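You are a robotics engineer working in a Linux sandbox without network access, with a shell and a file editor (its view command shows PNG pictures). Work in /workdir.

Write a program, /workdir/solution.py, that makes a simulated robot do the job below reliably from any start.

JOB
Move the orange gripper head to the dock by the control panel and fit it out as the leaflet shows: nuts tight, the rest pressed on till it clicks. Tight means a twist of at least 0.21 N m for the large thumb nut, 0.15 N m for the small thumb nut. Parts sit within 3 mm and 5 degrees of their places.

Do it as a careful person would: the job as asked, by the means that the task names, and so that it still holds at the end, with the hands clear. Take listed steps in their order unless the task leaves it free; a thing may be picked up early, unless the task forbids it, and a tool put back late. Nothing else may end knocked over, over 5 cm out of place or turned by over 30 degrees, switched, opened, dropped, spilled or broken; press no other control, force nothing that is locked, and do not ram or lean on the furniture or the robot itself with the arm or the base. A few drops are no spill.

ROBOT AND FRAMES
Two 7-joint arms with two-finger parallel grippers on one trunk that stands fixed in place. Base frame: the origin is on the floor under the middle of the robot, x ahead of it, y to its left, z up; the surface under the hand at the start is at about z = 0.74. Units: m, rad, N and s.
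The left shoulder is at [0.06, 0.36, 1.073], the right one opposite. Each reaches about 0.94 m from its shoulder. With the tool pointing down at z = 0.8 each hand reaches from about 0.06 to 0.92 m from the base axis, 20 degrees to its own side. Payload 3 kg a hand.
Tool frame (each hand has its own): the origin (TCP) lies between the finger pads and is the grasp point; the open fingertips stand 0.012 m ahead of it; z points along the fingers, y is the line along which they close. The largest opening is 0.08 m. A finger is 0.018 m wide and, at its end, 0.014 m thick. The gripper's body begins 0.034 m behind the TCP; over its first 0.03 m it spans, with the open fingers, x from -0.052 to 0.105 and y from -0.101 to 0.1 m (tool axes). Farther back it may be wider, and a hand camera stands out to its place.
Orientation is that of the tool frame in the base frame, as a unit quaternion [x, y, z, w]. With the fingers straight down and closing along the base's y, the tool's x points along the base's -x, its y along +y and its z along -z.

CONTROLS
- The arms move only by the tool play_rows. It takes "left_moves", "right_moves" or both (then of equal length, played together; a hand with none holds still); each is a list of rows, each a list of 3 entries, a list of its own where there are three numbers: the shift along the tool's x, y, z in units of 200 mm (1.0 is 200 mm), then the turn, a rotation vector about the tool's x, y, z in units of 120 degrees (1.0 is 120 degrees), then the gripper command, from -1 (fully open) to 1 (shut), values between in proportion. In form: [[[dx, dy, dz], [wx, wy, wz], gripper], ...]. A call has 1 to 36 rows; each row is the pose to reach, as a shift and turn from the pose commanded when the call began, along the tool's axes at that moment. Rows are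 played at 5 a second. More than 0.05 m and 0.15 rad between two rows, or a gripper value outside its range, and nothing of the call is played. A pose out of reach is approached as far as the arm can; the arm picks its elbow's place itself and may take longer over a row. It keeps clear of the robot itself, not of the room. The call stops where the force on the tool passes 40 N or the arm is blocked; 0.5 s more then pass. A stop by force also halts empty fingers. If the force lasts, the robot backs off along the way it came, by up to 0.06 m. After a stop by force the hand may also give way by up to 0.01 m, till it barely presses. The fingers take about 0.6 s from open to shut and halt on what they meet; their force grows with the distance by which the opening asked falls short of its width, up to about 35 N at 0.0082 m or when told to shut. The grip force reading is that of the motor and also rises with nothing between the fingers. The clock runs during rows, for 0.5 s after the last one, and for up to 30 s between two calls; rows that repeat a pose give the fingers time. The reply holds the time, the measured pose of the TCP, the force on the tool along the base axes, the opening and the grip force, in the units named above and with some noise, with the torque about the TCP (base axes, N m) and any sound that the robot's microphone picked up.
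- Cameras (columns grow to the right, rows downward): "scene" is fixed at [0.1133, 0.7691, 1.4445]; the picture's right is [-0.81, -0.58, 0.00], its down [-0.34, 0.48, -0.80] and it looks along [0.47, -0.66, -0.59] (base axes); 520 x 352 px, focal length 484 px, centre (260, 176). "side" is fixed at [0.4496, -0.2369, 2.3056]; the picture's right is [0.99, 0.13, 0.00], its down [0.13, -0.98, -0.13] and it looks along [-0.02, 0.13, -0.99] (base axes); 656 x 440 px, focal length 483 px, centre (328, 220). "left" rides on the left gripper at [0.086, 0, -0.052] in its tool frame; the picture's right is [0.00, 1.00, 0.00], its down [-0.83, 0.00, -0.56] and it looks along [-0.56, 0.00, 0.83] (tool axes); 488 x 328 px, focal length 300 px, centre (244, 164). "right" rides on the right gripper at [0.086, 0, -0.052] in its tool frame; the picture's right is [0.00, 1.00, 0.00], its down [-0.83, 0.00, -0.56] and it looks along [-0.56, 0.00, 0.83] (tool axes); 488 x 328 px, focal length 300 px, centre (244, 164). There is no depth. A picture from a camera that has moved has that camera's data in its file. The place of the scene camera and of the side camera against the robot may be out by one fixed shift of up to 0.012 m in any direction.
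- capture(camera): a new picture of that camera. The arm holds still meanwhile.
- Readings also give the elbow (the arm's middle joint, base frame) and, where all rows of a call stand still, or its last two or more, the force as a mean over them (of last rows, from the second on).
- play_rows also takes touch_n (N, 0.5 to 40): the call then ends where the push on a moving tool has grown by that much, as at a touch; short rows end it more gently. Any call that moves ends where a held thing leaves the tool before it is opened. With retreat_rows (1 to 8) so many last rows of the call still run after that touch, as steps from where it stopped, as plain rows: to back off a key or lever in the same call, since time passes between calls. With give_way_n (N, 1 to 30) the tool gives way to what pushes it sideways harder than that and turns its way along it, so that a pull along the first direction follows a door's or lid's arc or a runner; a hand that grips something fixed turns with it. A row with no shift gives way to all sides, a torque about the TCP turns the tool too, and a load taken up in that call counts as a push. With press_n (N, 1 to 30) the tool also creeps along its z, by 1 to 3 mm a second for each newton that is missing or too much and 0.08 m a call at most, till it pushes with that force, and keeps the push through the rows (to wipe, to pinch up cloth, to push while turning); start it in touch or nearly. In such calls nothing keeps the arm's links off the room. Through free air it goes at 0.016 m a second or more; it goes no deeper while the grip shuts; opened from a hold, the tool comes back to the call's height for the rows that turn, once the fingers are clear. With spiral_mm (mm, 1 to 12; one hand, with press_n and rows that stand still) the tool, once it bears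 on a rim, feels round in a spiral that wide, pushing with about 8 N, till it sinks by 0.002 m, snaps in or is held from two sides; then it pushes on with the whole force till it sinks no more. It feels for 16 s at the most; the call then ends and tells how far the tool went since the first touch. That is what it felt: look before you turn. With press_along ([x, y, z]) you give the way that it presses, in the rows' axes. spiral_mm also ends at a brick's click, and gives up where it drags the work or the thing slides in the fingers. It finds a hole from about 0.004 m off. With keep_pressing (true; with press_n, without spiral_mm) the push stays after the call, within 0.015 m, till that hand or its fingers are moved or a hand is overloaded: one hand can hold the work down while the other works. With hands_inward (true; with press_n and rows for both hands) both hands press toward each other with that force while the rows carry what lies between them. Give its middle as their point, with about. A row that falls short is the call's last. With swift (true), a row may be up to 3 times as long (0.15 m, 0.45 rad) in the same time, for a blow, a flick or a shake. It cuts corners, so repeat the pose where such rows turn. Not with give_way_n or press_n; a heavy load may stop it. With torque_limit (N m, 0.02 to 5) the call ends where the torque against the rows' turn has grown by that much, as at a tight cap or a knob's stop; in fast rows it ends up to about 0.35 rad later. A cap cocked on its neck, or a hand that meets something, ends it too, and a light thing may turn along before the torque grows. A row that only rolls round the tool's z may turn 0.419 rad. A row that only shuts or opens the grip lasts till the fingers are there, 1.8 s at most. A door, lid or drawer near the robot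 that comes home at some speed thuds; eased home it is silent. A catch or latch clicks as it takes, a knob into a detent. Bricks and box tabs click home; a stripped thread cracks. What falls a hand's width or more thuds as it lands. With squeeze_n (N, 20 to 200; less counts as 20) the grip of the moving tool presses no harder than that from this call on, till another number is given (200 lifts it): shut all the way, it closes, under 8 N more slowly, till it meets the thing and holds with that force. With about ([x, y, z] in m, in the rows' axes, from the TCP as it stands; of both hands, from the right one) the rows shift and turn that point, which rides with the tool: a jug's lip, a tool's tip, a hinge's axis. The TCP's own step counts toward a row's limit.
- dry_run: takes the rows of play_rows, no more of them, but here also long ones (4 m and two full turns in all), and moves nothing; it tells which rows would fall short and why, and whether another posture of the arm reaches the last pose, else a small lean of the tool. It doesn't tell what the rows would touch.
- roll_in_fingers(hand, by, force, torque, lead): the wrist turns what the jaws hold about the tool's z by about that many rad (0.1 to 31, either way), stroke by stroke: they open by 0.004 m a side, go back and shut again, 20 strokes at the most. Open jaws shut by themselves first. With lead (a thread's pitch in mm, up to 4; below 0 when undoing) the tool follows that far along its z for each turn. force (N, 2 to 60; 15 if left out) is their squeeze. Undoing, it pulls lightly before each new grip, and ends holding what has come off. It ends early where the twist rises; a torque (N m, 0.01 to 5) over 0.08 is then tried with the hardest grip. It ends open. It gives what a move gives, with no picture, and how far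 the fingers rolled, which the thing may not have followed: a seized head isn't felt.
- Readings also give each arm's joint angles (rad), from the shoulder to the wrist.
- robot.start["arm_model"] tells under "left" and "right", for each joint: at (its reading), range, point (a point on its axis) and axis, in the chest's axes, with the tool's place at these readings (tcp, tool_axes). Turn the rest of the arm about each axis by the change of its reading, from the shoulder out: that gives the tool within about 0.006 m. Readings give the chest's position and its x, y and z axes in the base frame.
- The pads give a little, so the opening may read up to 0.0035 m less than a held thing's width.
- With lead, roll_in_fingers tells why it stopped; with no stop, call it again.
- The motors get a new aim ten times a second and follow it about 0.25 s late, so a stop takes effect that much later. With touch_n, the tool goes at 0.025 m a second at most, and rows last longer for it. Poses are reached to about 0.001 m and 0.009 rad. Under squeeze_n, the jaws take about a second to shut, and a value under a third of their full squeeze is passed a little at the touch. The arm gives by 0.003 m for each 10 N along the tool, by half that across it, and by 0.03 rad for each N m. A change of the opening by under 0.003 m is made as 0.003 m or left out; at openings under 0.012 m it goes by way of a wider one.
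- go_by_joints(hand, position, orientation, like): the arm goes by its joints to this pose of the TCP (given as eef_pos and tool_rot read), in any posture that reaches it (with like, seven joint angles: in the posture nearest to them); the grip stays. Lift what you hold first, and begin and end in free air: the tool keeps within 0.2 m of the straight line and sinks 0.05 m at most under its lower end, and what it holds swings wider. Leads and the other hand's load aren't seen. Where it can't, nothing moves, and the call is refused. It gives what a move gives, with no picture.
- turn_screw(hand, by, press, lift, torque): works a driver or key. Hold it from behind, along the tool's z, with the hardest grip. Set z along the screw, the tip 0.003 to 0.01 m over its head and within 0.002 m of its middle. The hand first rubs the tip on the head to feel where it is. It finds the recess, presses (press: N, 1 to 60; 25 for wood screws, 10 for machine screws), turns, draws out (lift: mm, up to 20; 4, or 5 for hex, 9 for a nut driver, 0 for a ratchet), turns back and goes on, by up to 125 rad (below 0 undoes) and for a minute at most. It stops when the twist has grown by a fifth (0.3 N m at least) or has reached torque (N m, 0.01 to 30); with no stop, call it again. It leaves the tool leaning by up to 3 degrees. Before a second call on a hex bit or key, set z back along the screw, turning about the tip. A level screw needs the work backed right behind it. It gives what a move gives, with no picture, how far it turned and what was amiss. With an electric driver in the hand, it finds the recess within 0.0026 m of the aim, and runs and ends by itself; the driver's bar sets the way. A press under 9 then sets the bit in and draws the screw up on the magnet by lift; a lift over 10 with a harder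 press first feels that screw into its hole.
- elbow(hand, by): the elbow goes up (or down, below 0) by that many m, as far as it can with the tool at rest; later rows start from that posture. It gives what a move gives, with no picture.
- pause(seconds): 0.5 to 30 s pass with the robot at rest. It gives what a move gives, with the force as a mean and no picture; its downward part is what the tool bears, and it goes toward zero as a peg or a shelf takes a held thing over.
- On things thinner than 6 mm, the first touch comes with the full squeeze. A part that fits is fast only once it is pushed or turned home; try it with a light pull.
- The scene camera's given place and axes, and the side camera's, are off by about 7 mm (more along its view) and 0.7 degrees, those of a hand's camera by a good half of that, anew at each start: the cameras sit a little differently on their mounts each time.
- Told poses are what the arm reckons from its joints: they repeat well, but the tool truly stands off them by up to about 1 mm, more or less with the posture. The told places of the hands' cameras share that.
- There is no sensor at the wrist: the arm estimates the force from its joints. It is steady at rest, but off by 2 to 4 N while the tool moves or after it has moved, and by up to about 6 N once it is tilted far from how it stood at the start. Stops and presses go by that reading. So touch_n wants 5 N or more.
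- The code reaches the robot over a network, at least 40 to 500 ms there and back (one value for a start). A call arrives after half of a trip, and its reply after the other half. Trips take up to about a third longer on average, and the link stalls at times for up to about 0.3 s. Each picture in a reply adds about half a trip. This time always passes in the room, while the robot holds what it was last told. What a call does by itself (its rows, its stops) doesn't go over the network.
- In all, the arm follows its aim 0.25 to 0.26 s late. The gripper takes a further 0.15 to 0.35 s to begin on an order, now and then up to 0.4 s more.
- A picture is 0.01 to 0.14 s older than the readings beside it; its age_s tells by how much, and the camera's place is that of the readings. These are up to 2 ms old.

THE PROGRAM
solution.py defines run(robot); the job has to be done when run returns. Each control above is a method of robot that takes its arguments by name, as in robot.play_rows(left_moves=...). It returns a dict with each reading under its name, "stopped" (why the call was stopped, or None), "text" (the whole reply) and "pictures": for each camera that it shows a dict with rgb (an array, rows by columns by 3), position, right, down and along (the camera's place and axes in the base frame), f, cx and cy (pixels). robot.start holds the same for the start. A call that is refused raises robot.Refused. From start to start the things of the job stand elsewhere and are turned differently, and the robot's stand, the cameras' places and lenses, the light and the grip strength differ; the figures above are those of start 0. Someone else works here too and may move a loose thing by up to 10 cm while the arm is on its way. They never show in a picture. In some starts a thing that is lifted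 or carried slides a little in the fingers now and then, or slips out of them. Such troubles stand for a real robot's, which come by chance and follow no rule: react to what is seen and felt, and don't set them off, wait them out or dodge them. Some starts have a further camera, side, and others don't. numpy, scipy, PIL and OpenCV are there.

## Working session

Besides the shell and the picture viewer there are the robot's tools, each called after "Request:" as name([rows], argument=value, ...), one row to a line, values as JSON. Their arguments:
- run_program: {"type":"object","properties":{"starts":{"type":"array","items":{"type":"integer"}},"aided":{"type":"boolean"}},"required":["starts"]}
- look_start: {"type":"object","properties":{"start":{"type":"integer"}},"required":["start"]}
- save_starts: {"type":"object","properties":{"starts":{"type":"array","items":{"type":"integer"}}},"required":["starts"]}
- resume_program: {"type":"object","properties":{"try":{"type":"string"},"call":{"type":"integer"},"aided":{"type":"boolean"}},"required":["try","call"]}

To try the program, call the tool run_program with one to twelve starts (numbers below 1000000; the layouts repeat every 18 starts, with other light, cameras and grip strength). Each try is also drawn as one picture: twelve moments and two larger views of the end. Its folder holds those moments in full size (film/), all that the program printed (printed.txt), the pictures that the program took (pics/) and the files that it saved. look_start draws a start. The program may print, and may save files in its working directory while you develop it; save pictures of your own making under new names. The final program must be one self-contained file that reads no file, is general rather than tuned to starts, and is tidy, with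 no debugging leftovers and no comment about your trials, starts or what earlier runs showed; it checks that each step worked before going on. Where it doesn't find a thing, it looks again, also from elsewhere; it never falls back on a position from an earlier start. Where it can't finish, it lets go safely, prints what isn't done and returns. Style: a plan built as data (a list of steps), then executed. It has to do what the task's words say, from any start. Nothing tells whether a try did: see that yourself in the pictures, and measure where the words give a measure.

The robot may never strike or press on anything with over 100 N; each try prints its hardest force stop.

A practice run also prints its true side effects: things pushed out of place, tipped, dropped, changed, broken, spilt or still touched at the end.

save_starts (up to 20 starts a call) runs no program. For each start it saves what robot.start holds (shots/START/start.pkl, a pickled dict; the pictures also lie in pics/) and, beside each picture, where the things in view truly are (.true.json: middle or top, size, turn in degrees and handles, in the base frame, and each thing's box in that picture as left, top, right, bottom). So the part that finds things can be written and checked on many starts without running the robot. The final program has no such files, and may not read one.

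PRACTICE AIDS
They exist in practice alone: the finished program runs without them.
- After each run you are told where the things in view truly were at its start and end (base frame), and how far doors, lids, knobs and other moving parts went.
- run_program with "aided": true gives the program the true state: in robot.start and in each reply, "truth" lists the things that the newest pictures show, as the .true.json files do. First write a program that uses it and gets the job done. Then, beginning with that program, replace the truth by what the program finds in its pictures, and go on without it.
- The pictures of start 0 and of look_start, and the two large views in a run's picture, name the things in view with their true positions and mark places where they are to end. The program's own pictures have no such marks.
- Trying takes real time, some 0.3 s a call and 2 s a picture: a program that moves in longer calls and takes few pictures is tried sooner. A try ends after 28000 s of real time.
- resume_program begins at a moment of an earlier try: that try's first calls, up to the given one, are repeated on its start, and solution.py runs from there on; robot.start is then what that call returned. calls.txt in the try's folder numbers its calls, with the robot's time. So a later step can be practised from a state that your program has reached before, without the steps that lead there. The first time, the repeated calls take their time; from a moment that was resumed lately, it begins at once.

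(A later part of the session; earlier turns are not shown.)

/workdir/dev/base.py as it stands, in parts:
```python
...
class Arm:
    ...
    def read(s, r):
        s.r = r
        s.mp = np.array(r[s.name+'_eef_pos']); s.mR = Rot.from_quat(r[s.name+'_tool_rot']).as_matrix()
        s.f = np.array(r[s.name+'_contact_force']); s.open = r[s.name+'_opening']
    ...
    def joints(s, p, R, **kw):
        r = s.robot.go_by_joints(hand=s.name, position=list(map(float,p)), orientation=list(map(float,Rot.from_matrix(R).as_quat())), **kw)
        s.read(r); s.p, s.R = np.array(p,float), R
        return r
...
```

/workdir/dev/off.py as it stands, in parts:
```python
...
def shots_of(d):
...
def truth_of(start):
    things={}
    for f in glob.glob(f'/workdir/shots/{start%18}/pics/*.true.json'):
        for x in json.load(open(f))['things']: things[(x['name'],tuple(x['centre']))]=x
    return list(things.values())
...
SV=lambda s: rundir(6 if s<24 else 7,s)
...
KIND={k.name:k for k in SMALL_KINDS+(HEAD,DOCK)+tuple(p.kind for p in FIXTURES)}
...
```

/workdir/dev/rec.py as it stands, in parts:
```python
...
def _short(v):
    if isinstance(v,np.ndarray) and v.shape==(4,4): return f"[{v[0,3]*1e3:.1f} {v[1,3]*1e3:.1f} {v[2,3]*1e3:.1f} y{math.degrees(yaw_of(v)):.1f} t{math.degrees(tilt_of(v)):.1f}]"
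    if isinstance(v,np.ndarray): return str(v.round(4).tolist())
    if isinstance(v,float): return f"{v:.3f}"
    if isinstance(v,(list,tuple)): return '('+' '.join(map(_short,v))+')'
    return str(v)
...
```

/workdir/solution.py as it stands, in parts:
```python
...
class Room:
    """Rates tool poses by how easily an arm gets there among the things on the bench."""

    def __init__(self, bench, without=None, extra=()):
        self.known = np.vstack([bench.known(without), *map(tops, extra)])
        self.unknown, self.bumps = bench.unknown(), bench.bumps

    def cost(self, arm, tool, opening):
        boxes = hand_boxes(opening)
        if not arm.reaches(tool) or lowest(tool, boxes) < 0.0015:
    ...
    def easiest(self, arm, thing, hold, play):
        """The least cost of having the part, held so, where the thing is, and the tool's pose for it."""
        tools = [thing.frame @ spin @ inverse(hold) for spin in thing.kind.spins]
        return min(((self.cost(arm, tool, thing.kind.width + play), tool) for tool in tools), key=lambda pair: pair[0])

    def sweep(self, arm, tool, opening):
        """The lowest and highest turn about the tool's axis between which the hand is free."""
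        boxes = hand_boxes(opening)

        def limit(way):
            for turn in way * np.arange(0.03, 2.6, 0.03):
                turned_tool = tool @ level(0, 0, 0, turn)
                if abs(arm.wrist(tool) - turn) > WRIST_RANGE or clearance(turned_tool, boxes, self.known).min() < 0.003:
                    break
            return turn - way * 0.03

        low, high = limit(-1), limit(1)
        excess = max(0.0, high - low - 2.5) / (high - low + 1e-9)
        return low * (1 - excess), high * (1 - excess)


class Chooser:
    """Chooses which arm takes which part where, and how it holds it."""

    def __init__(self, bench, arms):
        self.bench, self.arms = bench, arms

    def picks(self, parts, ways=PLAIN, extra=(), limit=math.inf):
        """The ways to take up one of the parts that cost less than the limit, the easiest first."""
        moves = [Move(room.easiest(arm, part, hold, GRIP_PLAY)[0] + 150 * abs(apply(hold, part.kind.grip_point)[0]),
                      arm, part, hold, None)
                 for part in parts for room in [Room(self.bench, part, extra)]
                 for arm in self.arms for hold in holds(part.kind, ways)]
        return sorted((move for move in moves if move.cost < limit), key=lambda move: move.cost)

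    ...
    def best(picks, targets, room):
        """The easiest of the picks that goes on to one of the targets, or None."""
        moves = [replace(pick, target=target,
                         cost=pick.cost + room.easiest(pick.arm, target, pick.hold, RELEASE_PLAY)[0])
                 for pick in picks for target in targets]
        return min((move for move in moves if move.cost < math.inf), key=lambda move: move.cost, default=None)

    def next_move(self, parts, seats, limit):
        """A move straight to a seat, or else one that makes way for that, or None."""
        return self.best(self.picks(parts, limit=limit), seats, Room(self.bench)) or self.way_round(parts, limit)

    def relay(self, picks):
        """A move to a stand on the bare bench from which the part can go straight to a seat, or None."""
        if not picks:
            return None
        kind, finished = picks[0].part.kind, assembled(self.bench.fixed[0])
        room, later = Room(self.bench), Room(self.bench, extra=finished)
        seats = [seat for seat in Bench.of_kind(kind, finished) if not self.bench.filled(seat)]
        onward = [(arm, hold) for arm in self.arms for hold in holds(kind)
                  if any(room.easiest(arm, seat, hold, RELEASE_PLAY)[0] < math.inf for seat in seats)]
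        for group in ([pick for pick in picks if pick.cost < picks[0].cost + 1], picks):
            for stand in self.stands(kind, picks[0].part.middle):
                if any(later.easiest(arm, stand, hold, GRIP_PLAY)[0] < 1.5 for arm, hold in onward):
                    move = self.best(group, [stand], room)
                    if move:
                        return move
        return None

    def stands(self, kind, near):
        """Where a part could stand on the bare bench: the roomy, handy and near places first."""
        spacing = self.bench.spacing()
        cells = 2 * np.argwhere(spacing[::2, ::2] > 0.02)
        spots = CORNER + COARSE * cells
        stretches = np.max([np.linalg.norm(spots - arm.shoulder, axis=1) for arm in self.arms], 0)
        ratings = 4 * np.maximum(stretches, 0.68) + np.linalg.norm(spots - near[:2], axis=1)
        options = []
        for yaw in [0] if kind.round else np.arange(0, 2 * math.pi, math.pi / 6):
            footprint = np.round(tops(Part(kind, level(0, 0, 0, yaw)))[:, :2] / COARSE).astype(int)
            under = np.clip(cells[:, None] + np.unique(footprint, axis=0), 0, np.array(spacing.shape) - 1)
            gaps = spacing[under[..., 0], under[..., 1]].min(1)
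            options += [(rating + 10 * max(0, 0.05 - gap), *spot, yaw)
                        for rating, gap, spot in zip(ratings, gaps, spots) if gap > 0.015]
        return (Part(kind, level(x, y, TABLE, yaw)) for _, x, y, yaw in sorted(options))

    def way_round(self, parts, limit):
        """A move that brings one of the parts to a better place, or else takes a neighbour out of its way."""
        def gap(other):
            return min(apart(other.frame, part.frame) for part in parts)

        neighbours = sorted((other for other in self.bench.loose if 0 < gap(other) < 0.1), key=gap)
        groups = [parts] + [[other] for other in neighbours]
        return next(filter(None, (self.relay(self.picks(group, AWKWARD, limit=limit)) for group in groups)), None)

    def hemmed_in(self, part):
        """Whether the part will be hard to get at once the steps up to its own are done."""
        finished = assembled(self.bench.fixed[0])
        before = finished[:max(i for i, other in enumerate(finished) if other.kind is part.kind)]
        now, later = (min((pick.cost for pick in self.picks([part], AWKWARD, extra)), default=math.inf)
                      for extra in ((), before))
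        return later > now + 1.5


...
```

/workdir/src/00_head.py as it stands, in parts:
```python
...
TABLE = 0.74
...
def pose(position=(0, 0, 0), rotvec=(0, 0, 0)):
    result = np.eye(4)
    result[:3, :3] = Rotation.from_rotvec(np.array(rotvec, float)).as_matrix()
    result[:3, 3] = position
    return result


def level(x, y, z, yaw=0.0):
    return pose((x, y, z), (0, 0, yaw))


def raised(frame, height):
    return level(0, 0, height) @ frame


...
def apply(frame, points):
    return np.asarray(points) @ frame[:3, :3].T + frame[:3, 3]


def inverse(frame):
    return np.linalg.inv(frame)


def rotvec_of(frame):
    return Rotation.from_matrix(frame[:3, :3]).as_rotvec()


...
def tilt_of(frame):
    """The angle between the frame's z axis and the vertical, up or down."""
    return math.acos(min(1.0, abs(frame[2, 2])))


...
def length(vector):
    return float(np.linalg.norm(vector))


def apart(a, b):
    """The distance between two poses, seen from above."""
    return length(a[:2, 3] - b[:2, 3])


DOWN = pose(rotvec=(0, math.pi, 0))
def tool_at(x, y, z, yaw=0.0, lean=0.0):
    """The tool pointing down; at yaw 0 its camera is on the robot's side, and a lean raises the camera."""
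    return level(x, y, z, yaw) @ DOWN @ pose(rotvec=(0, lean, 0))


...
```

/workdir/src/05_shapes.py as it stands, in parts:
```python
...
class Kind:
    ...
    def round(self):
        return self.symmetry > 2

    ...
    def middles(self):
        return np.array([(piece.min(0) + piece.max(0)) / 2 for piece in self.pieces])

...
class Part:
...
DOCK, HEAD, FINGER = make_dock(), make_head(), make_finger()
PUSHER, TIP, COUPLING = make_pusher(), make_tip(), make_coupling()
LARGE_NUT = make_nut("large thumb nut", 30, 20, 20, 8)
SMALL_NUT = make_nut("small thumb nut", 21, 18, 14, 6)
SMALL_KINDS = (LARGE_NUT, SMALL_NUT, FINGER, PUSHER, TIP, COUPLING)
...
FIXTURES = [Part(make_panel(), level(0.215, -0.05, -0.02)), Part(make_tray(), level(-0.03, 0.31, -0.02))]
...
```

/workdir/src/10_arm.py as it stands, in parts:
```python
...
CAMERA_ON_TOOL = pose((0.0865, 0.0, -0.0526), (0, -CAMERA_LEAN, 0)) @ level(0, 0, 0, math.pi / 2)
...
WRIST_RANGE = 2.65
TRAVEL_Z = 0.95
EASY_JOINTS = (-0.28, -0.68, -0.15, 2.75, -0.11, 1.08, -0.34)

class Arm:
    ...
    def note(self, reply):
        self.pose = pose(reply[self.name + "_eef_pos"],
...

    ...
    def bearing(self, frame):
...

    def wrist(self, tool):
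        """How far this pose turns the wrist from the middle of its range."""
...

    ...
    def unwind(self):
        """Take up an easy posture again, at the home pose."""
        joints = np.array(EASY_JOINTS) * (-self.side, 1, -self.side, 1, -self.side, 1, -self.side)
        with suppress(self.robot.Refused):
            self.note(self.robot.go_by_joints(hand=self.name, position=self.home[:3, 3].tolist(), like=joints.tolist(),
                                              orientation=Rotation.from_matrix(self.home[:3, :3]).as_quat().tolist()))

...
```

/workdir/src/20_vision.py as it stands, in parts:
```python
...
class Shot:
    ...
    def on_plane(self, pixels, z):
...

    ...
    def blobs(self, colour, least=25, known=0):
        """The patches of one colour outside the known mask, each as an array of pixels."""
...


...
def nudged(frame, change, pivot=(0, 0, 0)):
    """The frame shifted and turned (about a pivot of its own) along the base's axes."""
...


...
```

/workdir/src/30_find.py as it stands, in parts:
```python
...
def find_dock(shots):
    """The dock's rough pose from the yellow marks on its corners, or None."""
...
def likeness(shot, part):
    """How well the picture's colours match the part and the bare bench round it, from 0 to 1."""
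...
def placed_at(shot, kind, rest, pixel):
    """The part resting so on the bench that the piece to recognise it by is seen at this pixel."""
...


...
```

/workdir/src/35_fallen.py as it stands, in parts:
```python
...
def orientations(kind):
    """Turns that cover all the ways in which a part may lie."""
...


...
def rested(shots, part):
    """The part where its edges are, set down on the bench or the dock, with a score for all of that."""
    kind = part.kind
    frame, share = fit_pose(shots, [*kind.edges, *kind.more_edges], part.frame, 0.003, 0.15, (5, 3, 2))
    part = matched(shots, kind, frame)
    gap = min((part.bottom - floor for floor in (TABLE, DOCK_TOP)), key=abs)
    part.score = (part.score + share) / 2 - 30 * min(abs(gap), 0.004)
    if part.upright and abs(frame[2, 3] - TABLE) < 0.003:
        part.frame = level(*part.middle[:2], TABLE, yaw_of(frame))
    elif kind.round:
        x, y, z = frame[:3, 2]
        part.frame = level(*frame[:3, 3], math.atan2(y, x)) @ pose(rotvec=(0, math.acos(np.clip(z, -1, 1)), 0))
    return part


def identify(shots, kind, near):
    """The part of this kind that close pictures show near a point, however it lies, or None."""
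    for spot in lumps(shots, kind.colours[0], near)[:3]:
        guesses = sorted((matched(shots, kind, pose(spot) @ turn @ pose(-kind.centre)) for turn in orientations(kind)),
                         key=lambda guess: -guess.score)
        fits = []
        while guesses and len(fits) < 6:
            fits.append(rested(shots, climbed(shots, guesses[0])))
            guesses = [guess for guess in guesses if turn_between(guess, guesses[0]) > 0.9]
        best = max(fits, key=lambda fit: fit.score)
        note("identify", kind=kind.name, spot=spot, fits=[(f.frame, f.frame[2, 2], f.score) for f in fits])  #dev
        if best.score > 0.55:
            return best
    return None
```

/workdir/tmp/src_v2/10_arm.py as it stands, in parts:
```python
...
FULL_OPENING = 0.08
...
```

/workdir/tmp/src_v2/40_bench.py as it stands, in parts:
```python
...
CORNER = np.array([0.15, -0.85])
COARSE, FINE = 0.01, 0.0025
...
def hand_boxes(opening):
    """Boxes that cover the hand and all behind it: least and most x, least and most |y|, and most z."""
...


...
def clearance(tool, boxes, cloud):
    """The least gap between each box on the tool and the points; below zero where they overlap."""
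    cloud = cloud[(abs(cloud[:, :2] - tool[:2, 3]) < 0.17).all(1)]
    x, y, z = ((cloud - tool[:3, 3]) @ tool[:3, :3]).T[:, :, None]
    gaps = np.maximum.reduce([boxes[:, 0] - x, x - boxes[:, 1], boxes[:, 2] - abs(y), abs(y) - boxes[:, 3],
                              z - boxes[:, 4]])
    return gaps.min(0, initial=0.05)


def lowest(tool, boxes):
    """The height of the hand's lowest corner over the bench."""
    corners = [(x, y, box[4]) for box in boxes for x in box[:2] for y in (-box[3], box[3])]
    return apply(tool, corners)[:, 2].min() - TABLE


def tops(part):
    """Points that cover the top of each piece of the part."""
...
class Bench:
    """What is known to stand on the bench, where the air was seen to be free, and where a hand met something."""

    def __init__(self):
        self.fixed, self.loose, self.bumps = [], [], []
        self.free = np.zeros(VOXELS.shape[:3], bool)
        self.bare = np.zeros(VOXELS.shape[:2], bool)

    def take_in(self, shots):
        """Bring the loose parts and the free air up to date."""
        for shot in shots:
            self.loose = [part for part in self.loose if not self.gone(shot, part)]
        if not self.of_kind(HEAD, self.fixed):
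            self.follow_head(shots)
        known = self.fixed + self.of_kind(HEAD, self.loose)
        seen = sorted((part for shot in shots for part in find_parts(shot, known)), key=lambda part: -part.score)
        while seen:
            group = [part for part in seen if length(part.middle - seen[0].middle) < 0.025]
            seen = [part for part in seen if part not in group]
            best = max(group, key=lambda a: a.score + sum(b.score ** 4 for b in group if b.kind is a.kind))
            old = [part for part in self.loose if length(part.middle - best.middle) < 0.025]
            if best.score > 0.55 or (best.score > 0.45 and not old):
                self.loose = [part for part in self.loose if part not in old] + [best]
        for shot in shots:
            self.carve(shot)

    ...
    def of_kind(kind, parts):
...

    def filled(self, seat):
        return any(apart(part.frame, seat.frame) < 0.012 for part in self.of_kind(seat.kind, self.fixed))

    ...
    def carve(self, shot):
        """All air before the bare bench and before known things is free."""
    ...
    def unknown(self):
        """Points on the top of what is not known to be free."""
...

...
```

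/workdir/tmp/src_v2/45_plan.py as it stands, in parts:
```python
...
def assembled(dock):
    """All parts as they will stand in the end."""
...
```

```bash
cd /workdir; python3 - <<'E'
def sub(f,a,b,n=1):
    s=open(f).read(); assert s.count(a)>=1,(f,a); assert n!=1 or s.count(a)==1,(f,a,s.count(a)); open(f,'w').write(s.replace(a,b))
f='src/10_arm.py'
sub(f,'''        joints = np.array(EASY_JOINTS) * (-self.side, 1, -self.side, 1, -self.side, 1, -self.side)
        with suppress(self.robot.Refused):
            self.note(self.robot.go_by_joints(hand=self.name, position=self.home[:3, 3].tolist(), like=joints.tolist(),''',
'''        with suppress(self.robot.Refused):
            self.note(self.robot.go_by_joints(hand=self.name, position=self.home[:3, 3].tolist(), like=EASY_JOINTS,''')
sub(f,'EASY_JOINTS = (-0.28, -0.68, -0.15, 2.75, -0.11, 1.08, -0.34)','EASY_JOINTS = [-0.28, -0.68, -0.15, 2.75, -0.11, 1.08, -0.34]')
f='src/35_fallen.py'
sub(f,'''    if part.upright and abs(frame[2, 3] - TABLE) < 0.003:''','''    if part.standing:''')
sub(f,'''        best = max(fits, key=lambda fit: fit.score)
''','''        best = max(fits, key=lambda fit: fit.score)
        for change in np.vstack([np.eye(6)[3:], -np.eye(6)[3:]]) * 0.25:
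            again = rested(shots, Part(kind, nudged(best.frame, change, kind.centre)))
            best = max(best, again, key=lambda fit: fit.score)
        fits.append(best)  #dev
''')
open(f,'a').write('''

def hints(shots, kind):
    """The places where wide pictures show something like a part of this kind, the likeliest first."""
    guesses = []
    for shot in shots:
        for blob in shot.blobs(kind.colours[0]):
            if 0.4 < np.ptp(shot.on_plane(blob, TABLE), axis=0).max() / np.ptp(kind.points, axis=0).max() < 2.2:
                options = [placed_at(shot, kind, turn, blob.mean(0)) for turn in orientations(kind)]
                guesses.append((max(likeness(shot, part) for part in options),
                                shot.on_plane(blob.mean(0), TABLE + 0.015)))
    return [spot for score, spot in sorted(guesses, key=lambda guess: -guess[0]) if score > 0.35]
''')
f='src/40_bench.py'
sub(f,'''    cloud = cloud[(abs(cloud[:, :2] - tool[:2, 3]) < 0.17).all(1)]
    x, y, z''','''    x, y, z''')
sub(f,'''def lowest(tool, boxes):''','''def near_hand(tool, cloud):
    """The points on the tops of things that a hand may meet; for a leaning hand, points on their sides too."""
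    cloud = cloud[(abs(cloud[:, :2] - tool[:2, 3]) < 0.17 + 0.15 * tilt_of(tool)).all(1)]
    heights = tool[2, 3] + np.arange(0, 0.13, 0.03) if tilt_of(tool) > 0.1 else ()
    return np.vstack([cloud, *(cloud[cloud[:, 2] > z] * (1, 1, 0) + (0, 0, z) for z in heights)])


def screened(tool, point, cloud):
    """Whether something stands between the hand's camera and a part at this point."""
    line = (tool @ CAMERA_ON_TOOL)[:3, 3] - point
    run = length(line[:2]) + 1e-6
    along = (cloud[:, :2] - point[:2]) @ line[:2] / run
    over = cloud - point - np.minimum(along / run, 1)[:, None] * line
    return bool(np.any((along > 0.018) & (np.hypot(over[:, 0], over[:, 1]) < 0.007) & (over[:, 2] > -0.003)))


def lowest(tool, boxes):''')
sub(f,'''        self.fixed, self.loose, self.bumps = [], [], []
''','''        self.fixed, self.loose, self.astray, self.bumps = [], [], [], []
''')
sub(f,'''        known = self.fixed + self.of_kind(HEAD, self.loose)
''','''        known = self.fixed + [part for part in self.loose if part.kind is HEAD or not part.standing]
''')
sub(f,'''            if best.score > 0.55 or (best.score > 0.45 and not old):''','''            if not old or best.score > 0.55 and not any(part in known for part in old):''')
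sub(f,'''    def filled(self, seat):''','''    def forget(self, part):
        self.loose = [other for other in self.loose if other is not part]

    def lacks(self, kind):
        """Whether fewer parts of this kind are known than the plan takes."""
        return len(self.of_kind(kind, self.fixed + self.loose)) < len(self.of_kind(kind, assembled(self.fixed[0])))

    def filled(self, seat):''')
sub(f,'''    """What is known to stand on the bench, where the air was seen to be free, and where a hand met something."""
''','''    """What is known to stand on the bench, and where the air was seen to be free.

    astray are parts that are no longer where they were, and bumps are tool poses at which a hand met something.
    """
''')
E
cat > src/47_choose.py <<'E'


# ---------------------------------------------------------------- choosing arms and grips

GRIP_PLAY, RELEASE_PLAY = 0.016, 0.010
RISKY = 8


@dataclass(eq=False)
class Move:
    """A way to take a part to a target (a seat or a place on the bench); hold is its pose in the tool frame."""
    cost: float
    arm: Arm
    part: Part
    hold: np.ndarray
    target: object = None


def holds_about(kind, point, leans, asides=(0,), depths=(0,)):
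    """Holds, each with a cost: the tool leans about a point of the part, which lies aside of the TCP and beyond it."""
    return [(150 * abs(aside) + 50 * depth,
             inverse(level(*point, yaw) @ DOWN @ pose(rotvec=(0, lean, 0)) @ level(aside, 0, -depth)))
            for yaw in ((0, math.pi) if kind.symmetry == 1 else (0,))
            for lean in leans for aside in asides for depth in depths]


def plain_holds(kind):
    return holds_about(kind, kind.grip_point, [0])


def leaning_holds(kind):
    return [hold for lean in (0, -0.18, -0.35, -0.47, 0.25, 0.5, 0.7)
            for hold in holds_about(kind, kind.grip_point, [lean], (0, -0.004, 0.004), [0.004 * abs(lean)])]


def all_round_holds(kind):
    """Holds from every side on which the part itself leaves room for the hand."""
    body = np.vstack([tops(Part(kind, np.eye(4))) * (1, 1, share) for share in (0, 0.5, 1)])
    holds = holds_about(kind, kind.middles[0], np.arange(-31, 32) / 10, (0, -0.004, 0.004), (0.003, 0.006, 0.009))
    return [(cost, hold) for cost, hold in holds
            if clearance(inverse(hold), hand_boxes(kind.width + 0.004), body).min() > 0.001]


def releases(kind, hold):
    """The best ways to let go of a part held so: nearly upright, and on its side. Each is a cost and a pose."""
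    upright, lying = [], []
    for lean in np.arange(-12, 24) / 20:
        tool = tool_at(0, 0, TABLE, 0, lean)
        tool = raised(tool, TABLE - Part(kind, tool @ hold).bottom)
        fall = max(0.0, 0.0025 - lowest(tool, hand_boxes(kind.width + GRIP_PLAY)))
        frame = raised(tool @ hold, fall)
        frame[:, 3] -= (*Part(kind, frame).middle[:2], TABLE, 0)
        tilt, cost = math.acos(np.clip(frame[2, 2], -1, 1)), 500 * fall + 3 * abs(lean)
        if fall < 0.007 and tilt < kind.safe_tilt:
            upright.append((cost + 6 * tilt / kind.safe_tilt, frame))
        elif fall < 0.007 and abs(tilt - math.pi / 2) < 0.45:
            lying.append((cost + 15 + 12 * abs(tilt - math.pi / 2), frame))
    return [min(options, key=lambda option: option[0]) for options in (upright, lying) if options]


class Room:
    """Rates tool poses by how easily an arm gets there among the things on the bench."""

    def __init__(self, bench, without=None, extra=()):
        self.known = np.vstack([bench.known(without), *map(tops, extra)])
        self.unknown, self.bumps = bench.unknown(), bench.bumps

    def cost(self, arm, tool, opening, watched):
        """RISKY or more where the hand may meet something; it should also see the watched point."""
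        boxes = hand_boxes(opening)
        strain = arm.strain(tool) if lowest(tool, boxes) > 0.0015 else math.inf
        if strain > 3 * RISKY:
            return math.inf
        known = near_hand(tool, self.known)
        gaps = clearance(tool, boxes, known)
        if gaps.min() < -0.002:
            return math.inf
        gaps = np.minimum(gaps - 0.0005, clearance(tool, boxes, near_hand(tool, self.unknown)) + 0.005)
        crowding = np.sum(np.maximum(0, 1 - gaps / 0.015) ** 2)
        risks = int(gaps.min() < 0) + sum(apart(tool, bump) < 0.012 and length(rotvec_of(inverse(bump) @ tool)) < 0.4
                                          for bump in self.bumps)
        return strain + crowding + 1.5 * screened(tool, watched, known) + RISKY * risks

    def easiest(self, arm, thing, hold, play):
        """The least cost of having the part, held so, where the thing is, and the tool's pose for it."""
        kind, middle = thing.kind, Part(thing.kind, thing.frame).middle
        tools = [thing.frame @ spin @ inverse(hold) for spin in kind.spins]
        return min(((self.cost(arm, tool, kind.width + play, middle), tool) for tool in tools), key=lambda pair: pair[0])

    def sweep(self, arm, tool, opening):
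        """The lowest and highest turn about the tool's axis between which the hand is free."""
        boxes, known = hand_boxes(opening), near_hand(tool, self.known)

        def limit(way):
            for turn in way * np.arange(0.03, 2.6, 0.03):
                turned_tool = tool @ level(0, 0, 0, turn)
                if abs(arm.wrist(tool) - turn) > WRIST_RANGE or clearance(turned_tool, boxes, known).min() < 0.003:
                    break
            return turn - way * 0.03

        low, high = limit(-1), limit(1)
        excess = max(0.0, high - low - 2.5) / (high - low + 1e-9)
        return low * (1 - excess), high * (1 - excess)


class Chooser:
    """Chooses which arm takes which part where, and how it holds it."""

    def __init__(self, bench, arms):
        self.bench, self.arms = bench, arms

    def picks(self, parts, holds, limit=math.inf, extra=()):
        """The ways to take up one of the parts that cost less than the limit, the easiest first."""
        moves = [Move(cost + room.easiest(arm, part, hold, GRIP_PLAY)[0], arm, part, hold)
                 for part in parts for room in [Room(self.bench, part, extra)]
                 for cost, hold in holds(part.kind) for arm in self.arms]
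        return sorted((move for move in moves if move.cost < limit), key=lambda move: move.cost)

    @staticmethod
    def best(picks, targets, room):
        """The easiest of the picks that goes on to one of the targets, or None."""
        moves = [replace(pick, target=target,
                         cost=pick.cost + room.easiest(pick.arm, target, pick.hold, RELEASE_PLAY)[0])
                 for pick in picks for target in targets]
        return min((move for move in moves if move.cost < math.inf), key=lambda move: move.cost, default=None)

    def next_move(self, parts, seats, limit):
        """A move straight to a seat, or else one that makes way for that, or None."""
        upright = [part for part in parts if part.upright or part.kind is HEAD]
        fallen = [part for part in parts if part not in upright]
        return (self.best(self.picks(upright, plain_holds, limit), seats, Room(self.bench))
                or self.righting(self.picks(fallen, all_round_holds, limit + 3))
                or self.way_round(parts, limit))

    def relay(self, picks):
        """A move to a stand on the bare bench from which the part can go straight to a seat, or None."""
        if not picks:
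            return None
        kind, finished = picks[0].part.kind, assembled(self.bench.fixed[0])
        room, later = Room(self.bench), Room(self.bench, extra=finished)
        seats = [seat for seat in Bench.of_kind(kind, finished) if not self.bench.filled(seat)]
        onward = [(arm, hold) for arm in self.arms for _, hold in plain_holds(kind)
                  if any(room.easiest(arm, seat, hold, RELEASE_PLAY)[0] < math.inf for seat in seats)]
        for group in ([pick for pick in picks if pick.cost < picks[0].cost + 1], picks):
            for stand in self.stands(kind, picks[0].part.middle):
                if any(later.easiest(arm, stand, hold, GRIP_PLAY)[0] < 1.5 for arm, hold in onward):
                    move = self.best(group, [stand], room)
                    if move and move.cost < group[-1].cost + RISKY:
                        return move
        return None

    def righting(self, picks):
        """A move that stands a fallen part up, or else lays it so that the next move can, or None."""
        options = [(pick.cost + cost, pick, rest) for pick in picks for cost, rest in releases(pick.part.kind, pick.hold)]
        tried = set()
        for cost, pick, rest in sorted(options, key=lambda option: option[0]):
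            sort = (pick.arm, round(4 * (rest @ inverse(pick.hold))[2, 0]), rest[2, 2] > 0.5)
            target = None if sort in tried else self.landing(pick, rest)
            tried.add(sort)
            if target:
                return replace(pick, cost=cost, target=target)
        return None

    def landing(self, pick, rest):
        """A roomy place to let go of the part in this pose, best with its top away from the arm, or None."""
        kind, room = pick.part.kind, Room(self.bench, pick.part)
        turns = [level(0, 0, 0, yaw) @ rest for yaw in np.arange(0, 2 * math.pi, math.pi / 9)]
        limit = 3 * tilt_of(rest @ inverse(pick.hold)) + 3

        def cost(target):
            backward = 1 - math.cos(math.atan2(target.frame[1, 2], target.frame[0, 2]) - pick.arm.bearing(target.frame))
            return (room.cost(pick.arm, target.frame @ inverse(pick.hold), kind.width + GRIP_PLAY, target.middle)
                    + backward * (rest[2, 2] < 0.5) * 0.7)

        for spot in self.roomy_spots(pick.part.middle, 0.04 if kind.round else 0.06):
            target = min((Part(kind, level(*spot, TABLE) @ turn) for turn in turns), key=cost)
            if cost(target) < limit:
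                return target
        return None

    def rated_spots(self, near, least):
        """The cells with so much bare bench round them, rated by how handy and near they are."""
        cells = 2 * np.argwhere(self.bench.spacing()[::2, ::2] > least)
        spots = CORNER + COARSE * cells
        stretches = np.max([np.linalg.norm(spots - arm.shoulder, axis=1) for arm in self.arms], 0)
        return cells, spots, 4 * np.maximum(stretches, 0.68) + np.linalg.norm(spots - near[:2], axis=1)

    def roomy_spots(self, near, least):
        _, spots, ratings = self.rated_spots(near, least)
        return spots[np.argsort(ratings)]

    def stands(self, kind, near):
        """Where a part could stand on the bare bench: the roomy, handy and near places first."""
        spacing = self.bench.spacing()
        cells, spots, ratings = self.rated_spots(near, 0.02)
        options = []
        for yaw in [0] if kind.round else np.arange(0, 2 * math.pi, math.pi / 6):
            footprint = np.round(tops(Part(kind, level(0, 0, 0, yaw)))[:, :2] / COARSE).astype(int)
            under = np.clip(cells[:, None] + np.unique(footprint, axis=0), 0, np.array(spacing.shape) - 1)
            gaps = spacing[under[..., 0], under[..., 1]].min(1)
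            options += [(rating + 10 * max(0, 0.05 - gap), *spot, yaw)
                        for rating, gap, spot in zip(ratings, gaps, spots) if gap > 0.015]
        return (Part(kind, level(x, y, TABLE, yaw)) for _, x, y, yaw in sorted(options))

    def way_round(self, parts, limit):
        """A move that brings one of the parts to a better place, or else takes a neighbour out of its way."""
        def gap(other):
            return min(apart(other.frame, part.frame) for part in parts)

        neighbours = sorted((other for other in self.bench.loose if 0 < gap(other) < 0.1), key=gap)
        groups = [[part for part in group if part.upright] for group in [parts] + [[other] for other in neighbours]]
        return next(filter(None, (self.relay(self.picks(group, leaning_holds, limit)) for group in groups)), None)

    def hemmed_in(self, part):
        """Whether the part will be hard to get at once the steps up to its own are done."""
        finished = assembled(self.bench.fixed[0])
        before = finished[:max(i for i, other in enumerate(finished) if other.kind is part.kind)]
        now, later = (min((pick.cost for pick in self.picks([part], leaning_holds, extra=extra)), default=math.inf)
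                      for extra in ((), before))
        return later > now + 1.5
E
cat > tmp/t32.py <<'E'
exec(open('/workdir/dev/off.py').read())
# righting planner offline
import random
rng=np.random.default_rng(1)
def rest(kind,tilt,az):
    R=level(0,0,0,az)@pose(rotvec=(0,tilt,0)); p=Part(kind,R); return raised(R,-p.bottom)
for st in map(int,sys.argv[1:]):
    arms,shots,log=shots_of(SV(st)); T=truth_of(st); arms=list(arms.values())
    b=Bench(); d=Part(DOCK,find_dock(shots)); b.fixed+=[d]+[Part(p.kind,d.frame@p.frame) for p in FIXTURES]; ch=Chooser(b,arms)
    b.loose=[Part(KIND[x['name']],level(*x['centre'][:2],TABLE+(0.006 if 'head' in x['name'] else 0),math.radians(x['yaw']))) for x in T if x['name'] in KIND and KIND[x['name']] in SMALL_KINDS+(HEAD,)]
    for s in shots: b.carve(s)
    b.loose=[p for p in b.loose if p.kind is not HEAD]; b.fixed.append(assembled(d)[0])
    for kind,tilt in ((LARGE_NUT,90),(SMALL_NUT,90),(SMALL_NUT,180),(TIP,90),(COUPLING,90),(PUSHER,76),(PUSHER,180),(FINGER,-29),(FINGER,160),(FINGER,-90)):
        old=random.choice(Bench.of_kind(kind,b.loose)); b.forget(old)
        p=Part(kind,level(*old.frame[:2,3],TABLE)@rest(kind,math.radians(tilt),rng.uniform(0,6.28))); b.loose.append(p)
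        t=time.time(); picks=ch.picks([p],all_round_holds,11); t1=time.time(); m=ch.righting(picks)
        if m:
            tool=Room(b,p).easiest(m.arm,p,m.hold,GRIP_PLAY)[1]; put=m.target.frame@inverse(m.hold)
            print(st%18,kind.name[:12],tilt,_short(p.frame),len(picks),m.arm.name[0],f'{m.cost:.1f} pick lean {math.degrees(math.asin(tool[2,0])):.0f} side {math.degrees(math.asin(tool[2,1])):.0f} put lean {math.degrees(math.asin(put[2,0])):.0f} tilt {math.degrees(math.acos(m.target.frame[2,2])):.0f} fall {1e3*(m.target.bottom-TABLE):.1f} at',m.target.middle[:2].round(2),f'{t1-t:.1f}+{time.time()-t1:.1f}s',flush=True)
        else: print(st%18,kind.name,tilt,_short(p.frame),len(picks),'NONE',f'{t1-t:.1f}+{time.time()-t1:.1f}s',flush=True)
        b.forget(p); b.loose.append(old)
E
python3 tmp/t32.py 18 19
```

```text
0 large thumb  90 [381.0 -331.0 755.0 y-175.8 t90.0] 314 l 7.6 pick lean -27 side 0 put lean 52 tilt 11 fall 0.0 at [ 0.35 -0.11] 1.1+1.0s
0 small thumb  90 [463.0 -372.0 750.5 y-18.0 t90.0] 106 r 7.8 pick lean -27 side 0 put lean 52 tilt 11 fall 0.0 at [0.39 0.07] 1.0+0.9s
0 small thumb  180 [528.0 -267.0 758.0 y51.9 t0.0] 44 r 23.9 pick lean -31 side -0 put lean 49 tilt 100 fall 2.7 at [0.39 0.07] 1.7+1.0s
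0 black finger tip 90 [404.0 -122.0 748.0 y-18.7 t90.0] 0 NONE 1.0+0.0s
0 blue air cou 90 [636.0 -438.0 749.0 y112.2 t90.0] 83 r 13.0 pick lean -16 side 0 put lean 60 tilt 14 fall 5.2 at [0.39 0.07] 1.0+1.2s
0 yellow part  76 [375.0 -4.0 748.3 y152.3 t76.0] 359 l 4.9 pick lean -12 side 15 put lean 63 tilt 0 fall 0.0 at [ 0.35 -0.05] 1.4+0.9s
0 yellow part pusher 180 [375.0 -4.0 780.0 y-62.2 t0.0] 8 NONE 0.9+0.0s
0 gripper fing -29 [563.0 -459.0 752.1 y147.2 t29.0] 175 r 2.0 pick lean 23 side -0 put lean -6 tilt 0 fall 0.0 at [0.39 0.09] 0.4+0.5s
0 gripper fing 160 [629.0 -243.0 761.9 y-162.2 t20.0] 55 r 19.4 pick lean -17 side 0 put lean 52 tilt 92 fall 0.0 at [0.39 0.09] 0.6+0.2s
0 gripper fing -90 [563.0 -459.0 765.0 y9.9 t90.0] 90 r 7.0 pick lean -16 side 0 put lean 54 tilt 20 fall 0.0 at [0.39 0.09] 0.3+0.3s
1 large thumb  90 [356.0 -49.0 755.0 y-88.9 t90.0] 259 l 6.2 pick lean 56 side 0 put lean -32 tilt 3 fall 0.0 at [ 0.39 -0.11] 1.1+0.7s
1 small thumb  90 [460.0 -156.0 750.5 y-166.4 t90.0] 203 l 10.1 pick lean -16 side 0 put lean 54 tilt 20 fall 0.0 at [ 0.39 -0.15] 1.1+0.6s
1 small thumb  180 [460.0 -156.0 758.0 y118.6 t0.0] 46 l 24.0 pick lean -14 side -0 put lean 52 tilt 115 fall 0.0 at [ 0.39 -0.11] 1.6+0.4s
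1 black finger 90 [621.0 -377.0 748.0 y-76.3 t90.0] 62 r 9.6 pick lean -27 side 0 put lean 54 tilt 9 fall 0.8 at [ 0.41 -0.21] 0.9+0.3s
1 blue air cou 90 [490.0 -196.0 749.0 y109.1 t90.0] 114 l 12.9 pick lean -21 side 0 put lean 54 tilt 14 fall 1.3 at [ 0.41 -0.13] 1.0+0.4s
1 yellow part  76 [438.0 215.0 748.3 y163.2 t76.0] 393 r 4.7 pick lean -13 side 0 put lean 63 tilt 0 fall 0.0 at [0.37 0.15] 1.4+1.1s
1 yellow part pusher 180 [438.0 215.0 780.0 y48.2 t0.0] 8 NONE 0.9+0.0s
1 gripper fing -29 [633.0 -101.0 752.1 y145.0 t29.0] 147 r 2.9 pick lean 6 side -0 put lean -20 tilt 3 fall 0.0 at [ 0.55 -0.13] 1.8+0.4s
1 gripper finger 160 [673.0 -272.0 761.9 y73.2 t20.0] 0 NONE 0.2+0.0s
1 gripper fing -90 [673.0 -272.0 765.0 y94.4 t90.0] 1 r 26.4 pick lean 42 side 0 put lean 40 tilt 92 fall 0.0 at [ 0.41 -0.21] 0.8+0.1s
```

```bash
cd /workdir; python3 - <<'E'
def sub(f,a,b,n=1):
    s=open(f).read(); assert s.count(a)>=1,(f,a); assert n!=1 or s.count(a)==1,(f,a,s.count(a)); open(f,'w').write(s.replace(a,b))
f='src/47_choose.py'
s=open(f).read()
a=s.index('def plain_holds'); b=s.index('class Room')
s=s[:a]+'''def plain_holds(part):
    return holds_about(part.kind, part.kind.grip_point, [0])


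def leaning_holds(part):
    return [hold for lean in (0, -0.18, -0.35, -0.47, 0.25, 0.5, 0.7)
            for hold in holds_about(part.kind, part.kind.grip_point, [lean], (0, -0.004, 0.004), [0.004 * abs(lean)])]


def all_round_holds(part):
    """Holds from every side on which the part itself leaves room for the hand."""
    kind = part.kind
    body = np.vstack([tops(Part(kind, np.eye(4))) * (1, 1, share) for share in (0, 0.5, 1)])
    holds = holds_about(kind, kind.middles[0], np.arange(-31, 32) / 10, (0, -0.004, 0.004), (0.003, 0.006, 0.009))
    return [(cost, hold) for cost, hold in holds
            if clearance(inverse(hold), hand_boxes(kind.width + 0.004), body).min() > 0.001]


def rough_holds(part):
    """Holds from above in any direction; the part turns as the fingers close."""
    x, y, z = apply(part.frame, part.kind.middles[0])
    holds = [inverse(tool_at(x, y, z + depth, yaw, lean)) @ part.frame for depth in (0.003, 0.006, 0.009)
             for yaw in np.arange(0, 2 * math.pi, math.pi / 12) for lean in (0, -0.3, 0.4)]
    return [(100 * (span(part.kind, hold) - part.kind.width), hold) for hold in holds
            if span(part.kind, hold) < FULL_OPENING - 0.008]


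def is_square(kind, hold):
    """Whether the pads lie flat on the sides that the part is meant to be held by."""
    return abs(hold[1, 2]) < 0.1 if kind.round else abs(hold[1, 1]) > 0.99


def span(kind, hold):
    """How far the fingers must be open to go over the part."""
    if is_square(kind, hold):
        return kind.width
    return 2 * abs(apply(hold, kind.points)[:, 1]).max()


def centred(part):
    """The part's pose over the point of the bench under its middle."""
    return level(*-part.middle[:2], -TABLE) @ part.frame


def releases(kind, hold):
    """The best ways to let go of a part held so: nearly upright, and on its side. Each is a cost and a pose."""
    upright, lying = [], []
    for lean in np.arange(-12, 24) / 20:
        tool = tool_at(0, 0, TABLE, 0, lean)
        tool = raised(tool, TABLE - Part(kind, tool @ hold).bottom)
        fall = max(0.0, 0.0025 - lowest(tool, hand_boxes(span(kind, hold) + GRIP_PLAY)))
        frame = centred(Part(kind, raised(tool @ hold, fall)))
        tilt, cost = math.acos(np.clip(frame[2, 2], -1, 1)), 500 * fall + 3 * abs(lean)
        if fall < 0.007 and tilt < kind.safe_tilt:
            upright.append((cost + 6 * tilt / kind.safe_tilt, frame))
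        elif fall < 0.007 and abs(tilt - math.pi / 2) < 0.7:
            lying.append((cost + 15 + 12 * abs(tilt - math.pi / 2), frame))
    return [min(options, key=lambda option: option[0]) for options in (upright, lying) if options]


'''+s[b:]
open(f,'w').write(s)
sub(f,'''        kind, middle = thing.kind, Part(thing.kind, thing.frame).middle
        tools = [thing.frame @ spin @ inverse(hold) for spin in kind.spins]
        return min(((self.cost(arm, tool, kind.width + play, middle), tool) for tool in tools), key=lambda pair: pair[0])
''','''        opening, middle = min(FULL_OPENING, span(thing.kind, hold) + play), Part(thing.kind, thing.frame).middle
        tools = [thing.frame @ spin @ inverse(hold) for spin in thing.kind.spins]
        return min(((self.cost(arm, tool, opening, middle), tool) for tool in tools), key=lambda pair: pair[0])
''')
sub(f,'in holds(part.kind) for','in holds(part) for')
sub(f,'in plain_holds(kind)\n','in plain_holds(picks[0].part)\n')
sub(f,'''                or self.way_round(parts, limit))
''','''                or self.rescue(self.picks(fallen, rough_holds, limit + 3))
                or self.way_round(parts, limit))
''')
s=open(f).read()
a=s.index('    def landing'); b=s.index('    def stands')
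s=s[:a]+'''    def rescue(self, picks):
        """A move that takes a part to a roomy place as it lies, or None."""
        for pick in picks[:3]:
            target = self.landing(pick, raised(centred(pick.part), TABLE + 0.001 - pick.part.bottom))
            if target:
                return replace(pick, target=target)
        return None

    def landing(self, pick, rest):
        """A roomy place to let go of the part in this pose, best with its top away from the arm, or None."""
        arm, kind, room = pick.arm, pick.part.kind, Room(self.bench, pick.part)
        turns = [level(0, 0, 0, yaw) @ rest for yaw in np.arange(0, 2 * math.pi, math.pi / 9)]
        opening = min(FULL_OPENING, span(kind, pick.hold) + GRIP_PLAY)

        def cost(target):
            backward = 1 - math.cos(math.atan2(target.frame[1, 2], target.frame[0, 2]) - arm.bearing(target.frame))
            return (room.cost(arm, target.frame @ inverse(pick.hold), opening, target.middle)
                    + 0.7 * backward * (rest[2, 2] < 0.5))

        cells, spots, ratings = self.rated_spots(pick.part.middle, 0.04 if kind.round else 0.06)
        ratings += 30 * np.maximum(0, 0.09 - self.bench.spacing()[tuple(cells.T)])
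        for spot in spots[np.argsort(ratings)]:
            target = min((Part(kind, level(*spot, TABLE) @ turn) for turn in turns), key=cost)
            if cost(target) < 3 * tilt_of(rest @ inverse(pick.hold)) + 3:
                return target
        return None

    def rated_spots(self, near, least):
        """The cells with so much bare bench round them, their places, and how handy and near these are."""
        cells = 2 * np.argwhere(self.bench.spacing()[::2, ::2] > least)
        spots = CORNER + COARSE * cells
        stretches = np.max([np.linalg.norm(spots - arm.shoulder, axis=1) for arm in self.arms], 0)
        return cells, spots, 4 * np.maximum(stretches, 0.68) + np.linalg.norm(spots - near[:2], axis=1)

'''+s[b:]
open(f,'w').write(s)
sub('tmp/t32.py',"m=ch.righting(picks)","m=ch.righting(picks) or print('  rescue:',end='') or ch.rescue(ch.picks([p],rough_holds,11))")
E
python3 tmp/t32.py 18 19 21 25 | grep -v "tilt [0-9] \|tilt 1[0-9] "
```

```text
0 large thumb  90 [330.0 -229.0 755.0 y-175.8 t90.0] 389 l 8.9 pick lean -16 side 0 put lean 52 tilt 23 fall 0.0 at [ 0.35 -0.17] 1.2+1.1s
0 small thumb  180 [463.0 -372.0 758.0 y51.9 t0.0] 30 r 23.9 pick lean -31 side -0 put lean 49 tilt 100 fall 2.7 at [ 0.39 -0.45] 1.1+0.1s
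  rescue:0 black finger 90 [404.0 -122.0 748.0 y-18.7 t90.0] 0 l 3.8 pick lean 23 side 0 put lean 23 tilt 90 fall 1.0 at [0.39 0.09] 0.9+0.5s
0 yellow part  180 [375.0 -4.0 780.0 y-62.2 t0.0] 8 l 25.4 pick lean -2 side -0 put lean 54 tilt 123 fall 0.0 at [0.37 0.09] 0.9+0.1s
0 gripper fing 160 [629.0 -243.0 761.9 y-162.2 t20.0] 55 r 19.4 pick lean -17 side 0 put lean 52 tilt 92 fall 0.0 at [0.39 0.09] 0.6+0.2s
0 gripper fing -90 [629.0 -243.0 765.0 y9.9 t90.0] 188 r 7.1 pick lean -16 side 0 put lean 54 tilt 20 fall 0.0 at [0.39 0.09] 1.2+0.5s
1 small thumb  90 [460.0 -156.0 750.5 y-166.4 t90.0] 203 l 10.1 pick lean -16 side 0 put lean 54 tilt 20 fall 0.0 at [ 0.37 -0.15] 1.0+0.7s
1 small thumb  180 [597.0 -221.0 758.0 y118.6 t0.0] 40 l 23.8 pick lean -31 side 0 put lean 49 tilt 100 fall 2.7 at [ 0.37 -0.17] 1.9+0.2s
1 yellow part  180 [438.0 215.0 780.0 y48.2 t0.0] 8 l 25.4 pick lean -2 side 0 put lean 54 tilt 123 fall 0.0 at [ 0.37 -0.15] 0.9+0.1s
  rescue:1 gripper fing 160 [633.0 -101.0 761.9 y73.2 t20.0] 0 r 5.1 pick lean -0 side 0 put lean -0 tilt 160 fall 1.0 at [ 0.39 -0.23] 0.5+0.1s
1 gripper fing -90 [673.0 -272.0 765.0 y94.4 t90.0] 1 r 26.4 pick lean 42 side 0 put lean 40 tilt 92 fall 0.0 at [ 0.39 -0.23] 0.8+0.0s
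3 small thumb  90 [457.0 -5.0 750.5 y100.9 t90.0] 53 r 16.7 pick lean -2 side 0 put lean -0 tilt 92 fall 0.0 at [ 0.35 -0.35] 1.0+0.2s
3 small thumb  180 [531.0 -137.0 758.0 y174.6 t0.0] 46 r 24.0 pick lean -14 side 0 put lean 52 tilt 115 fall 0.0 at [ 0.35 -0.35] 2.0+0.2s
3 black finger 90 [537.0 -253.0 748.0 y-7.1 t90.0] 71 r 15.8 pick lean -2 side 0 put lean -0 tilt 92 fall 0.1 at [ 0.35 -0.35] 0.9+0.2s
3 blue air cou 90 [621.0 -211.0 749.0 y-14.0 t90.0] 46 r 16.2 pick lean -2 side 0 put lean -0 tilt 92 fall 0.0 at [ 0.35 -0.35] 0.9+0.1s
  rescue:3 yellow part  76 [412.0 256.0 748.3 y-99.2 t76.0] 0 r 3.6 pick lean 6 side -13 put lean -0 tilt 76 fall 1.0 at [0.33 0.29] 1.1+0.8s
  rescue:3 yellow part pusher 180 [412.0 256.0 780.0 y-165.3 t0.0] 0 NONE 0.8+0.7s
3 gripper fing 160 [422.0 -70.0 761.9 y57.8 t20.0] 128 l 20.5 pick lean -11 side 0 put lean 54 tilt 95 fall 0.0 at [ 0.33 -0.09] 0.3+0.4s
3 gripper fing -90 [422.0 -70.0 765.0 y-11.0 t90.0] 513 l 7.2 pick lean -16 side 0 put lean 54 tilt 20 fall 0.0 at [ 0.65 -0.37] 0.8+1.6s
7 small thumb  90 [710.0 -47.0 750.5 y41.7 t90.0] 95 r 17.1 pick lean -7 side 0 put lean -6 tilt 92 fall 0.0 at [ 0.57 -0.17] 1.2+0.3s
7 small thumb  180 [710.0 -47.0 758.0 y-135.7 t0.0] 43 r 24.0 pick lean -14 side 0 put lean 52 tilt 115 fall 0.0 at [ 0.55 -0.19] 2.0+0.2s
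  rescue:7 black finger tip 90 [828.0 40.0 748.0 y-80.5 t90.0] 0 NONE 0.8+0.3s
7 blue air cou 90 [727.0 -120.0 749.0 y-139.4 t90.0] 13 r 17.6 pick lean 2 side 0 put lean -0 tilt 92 fall 0.0 at [ 0.57 -0.17] 0.9+0.1s
  rescue:7 yellow part  76 [643.0 37.0 748.3 y-29.9 t76.0] 0 r 4.9 pick lean -17 side -0 put lean -17 tilt 76 fall 1.0 at [ 0.57 -0.17] 1.4+1.0s
  rescue:7 yellow part pusher 180 [643.0 37.0 780.0 y14.2 t0.0] 0 NONE 0.9+0.7s
7 gripper fing 160 [739.0 -243.0 761.9 y165.3 t20.0] 53 r 19.6 pick lean -17 side 0 put lean 52 tilt 92 fall 0.0 at [ 0.55 -0.21] 0.2+0.2s
```

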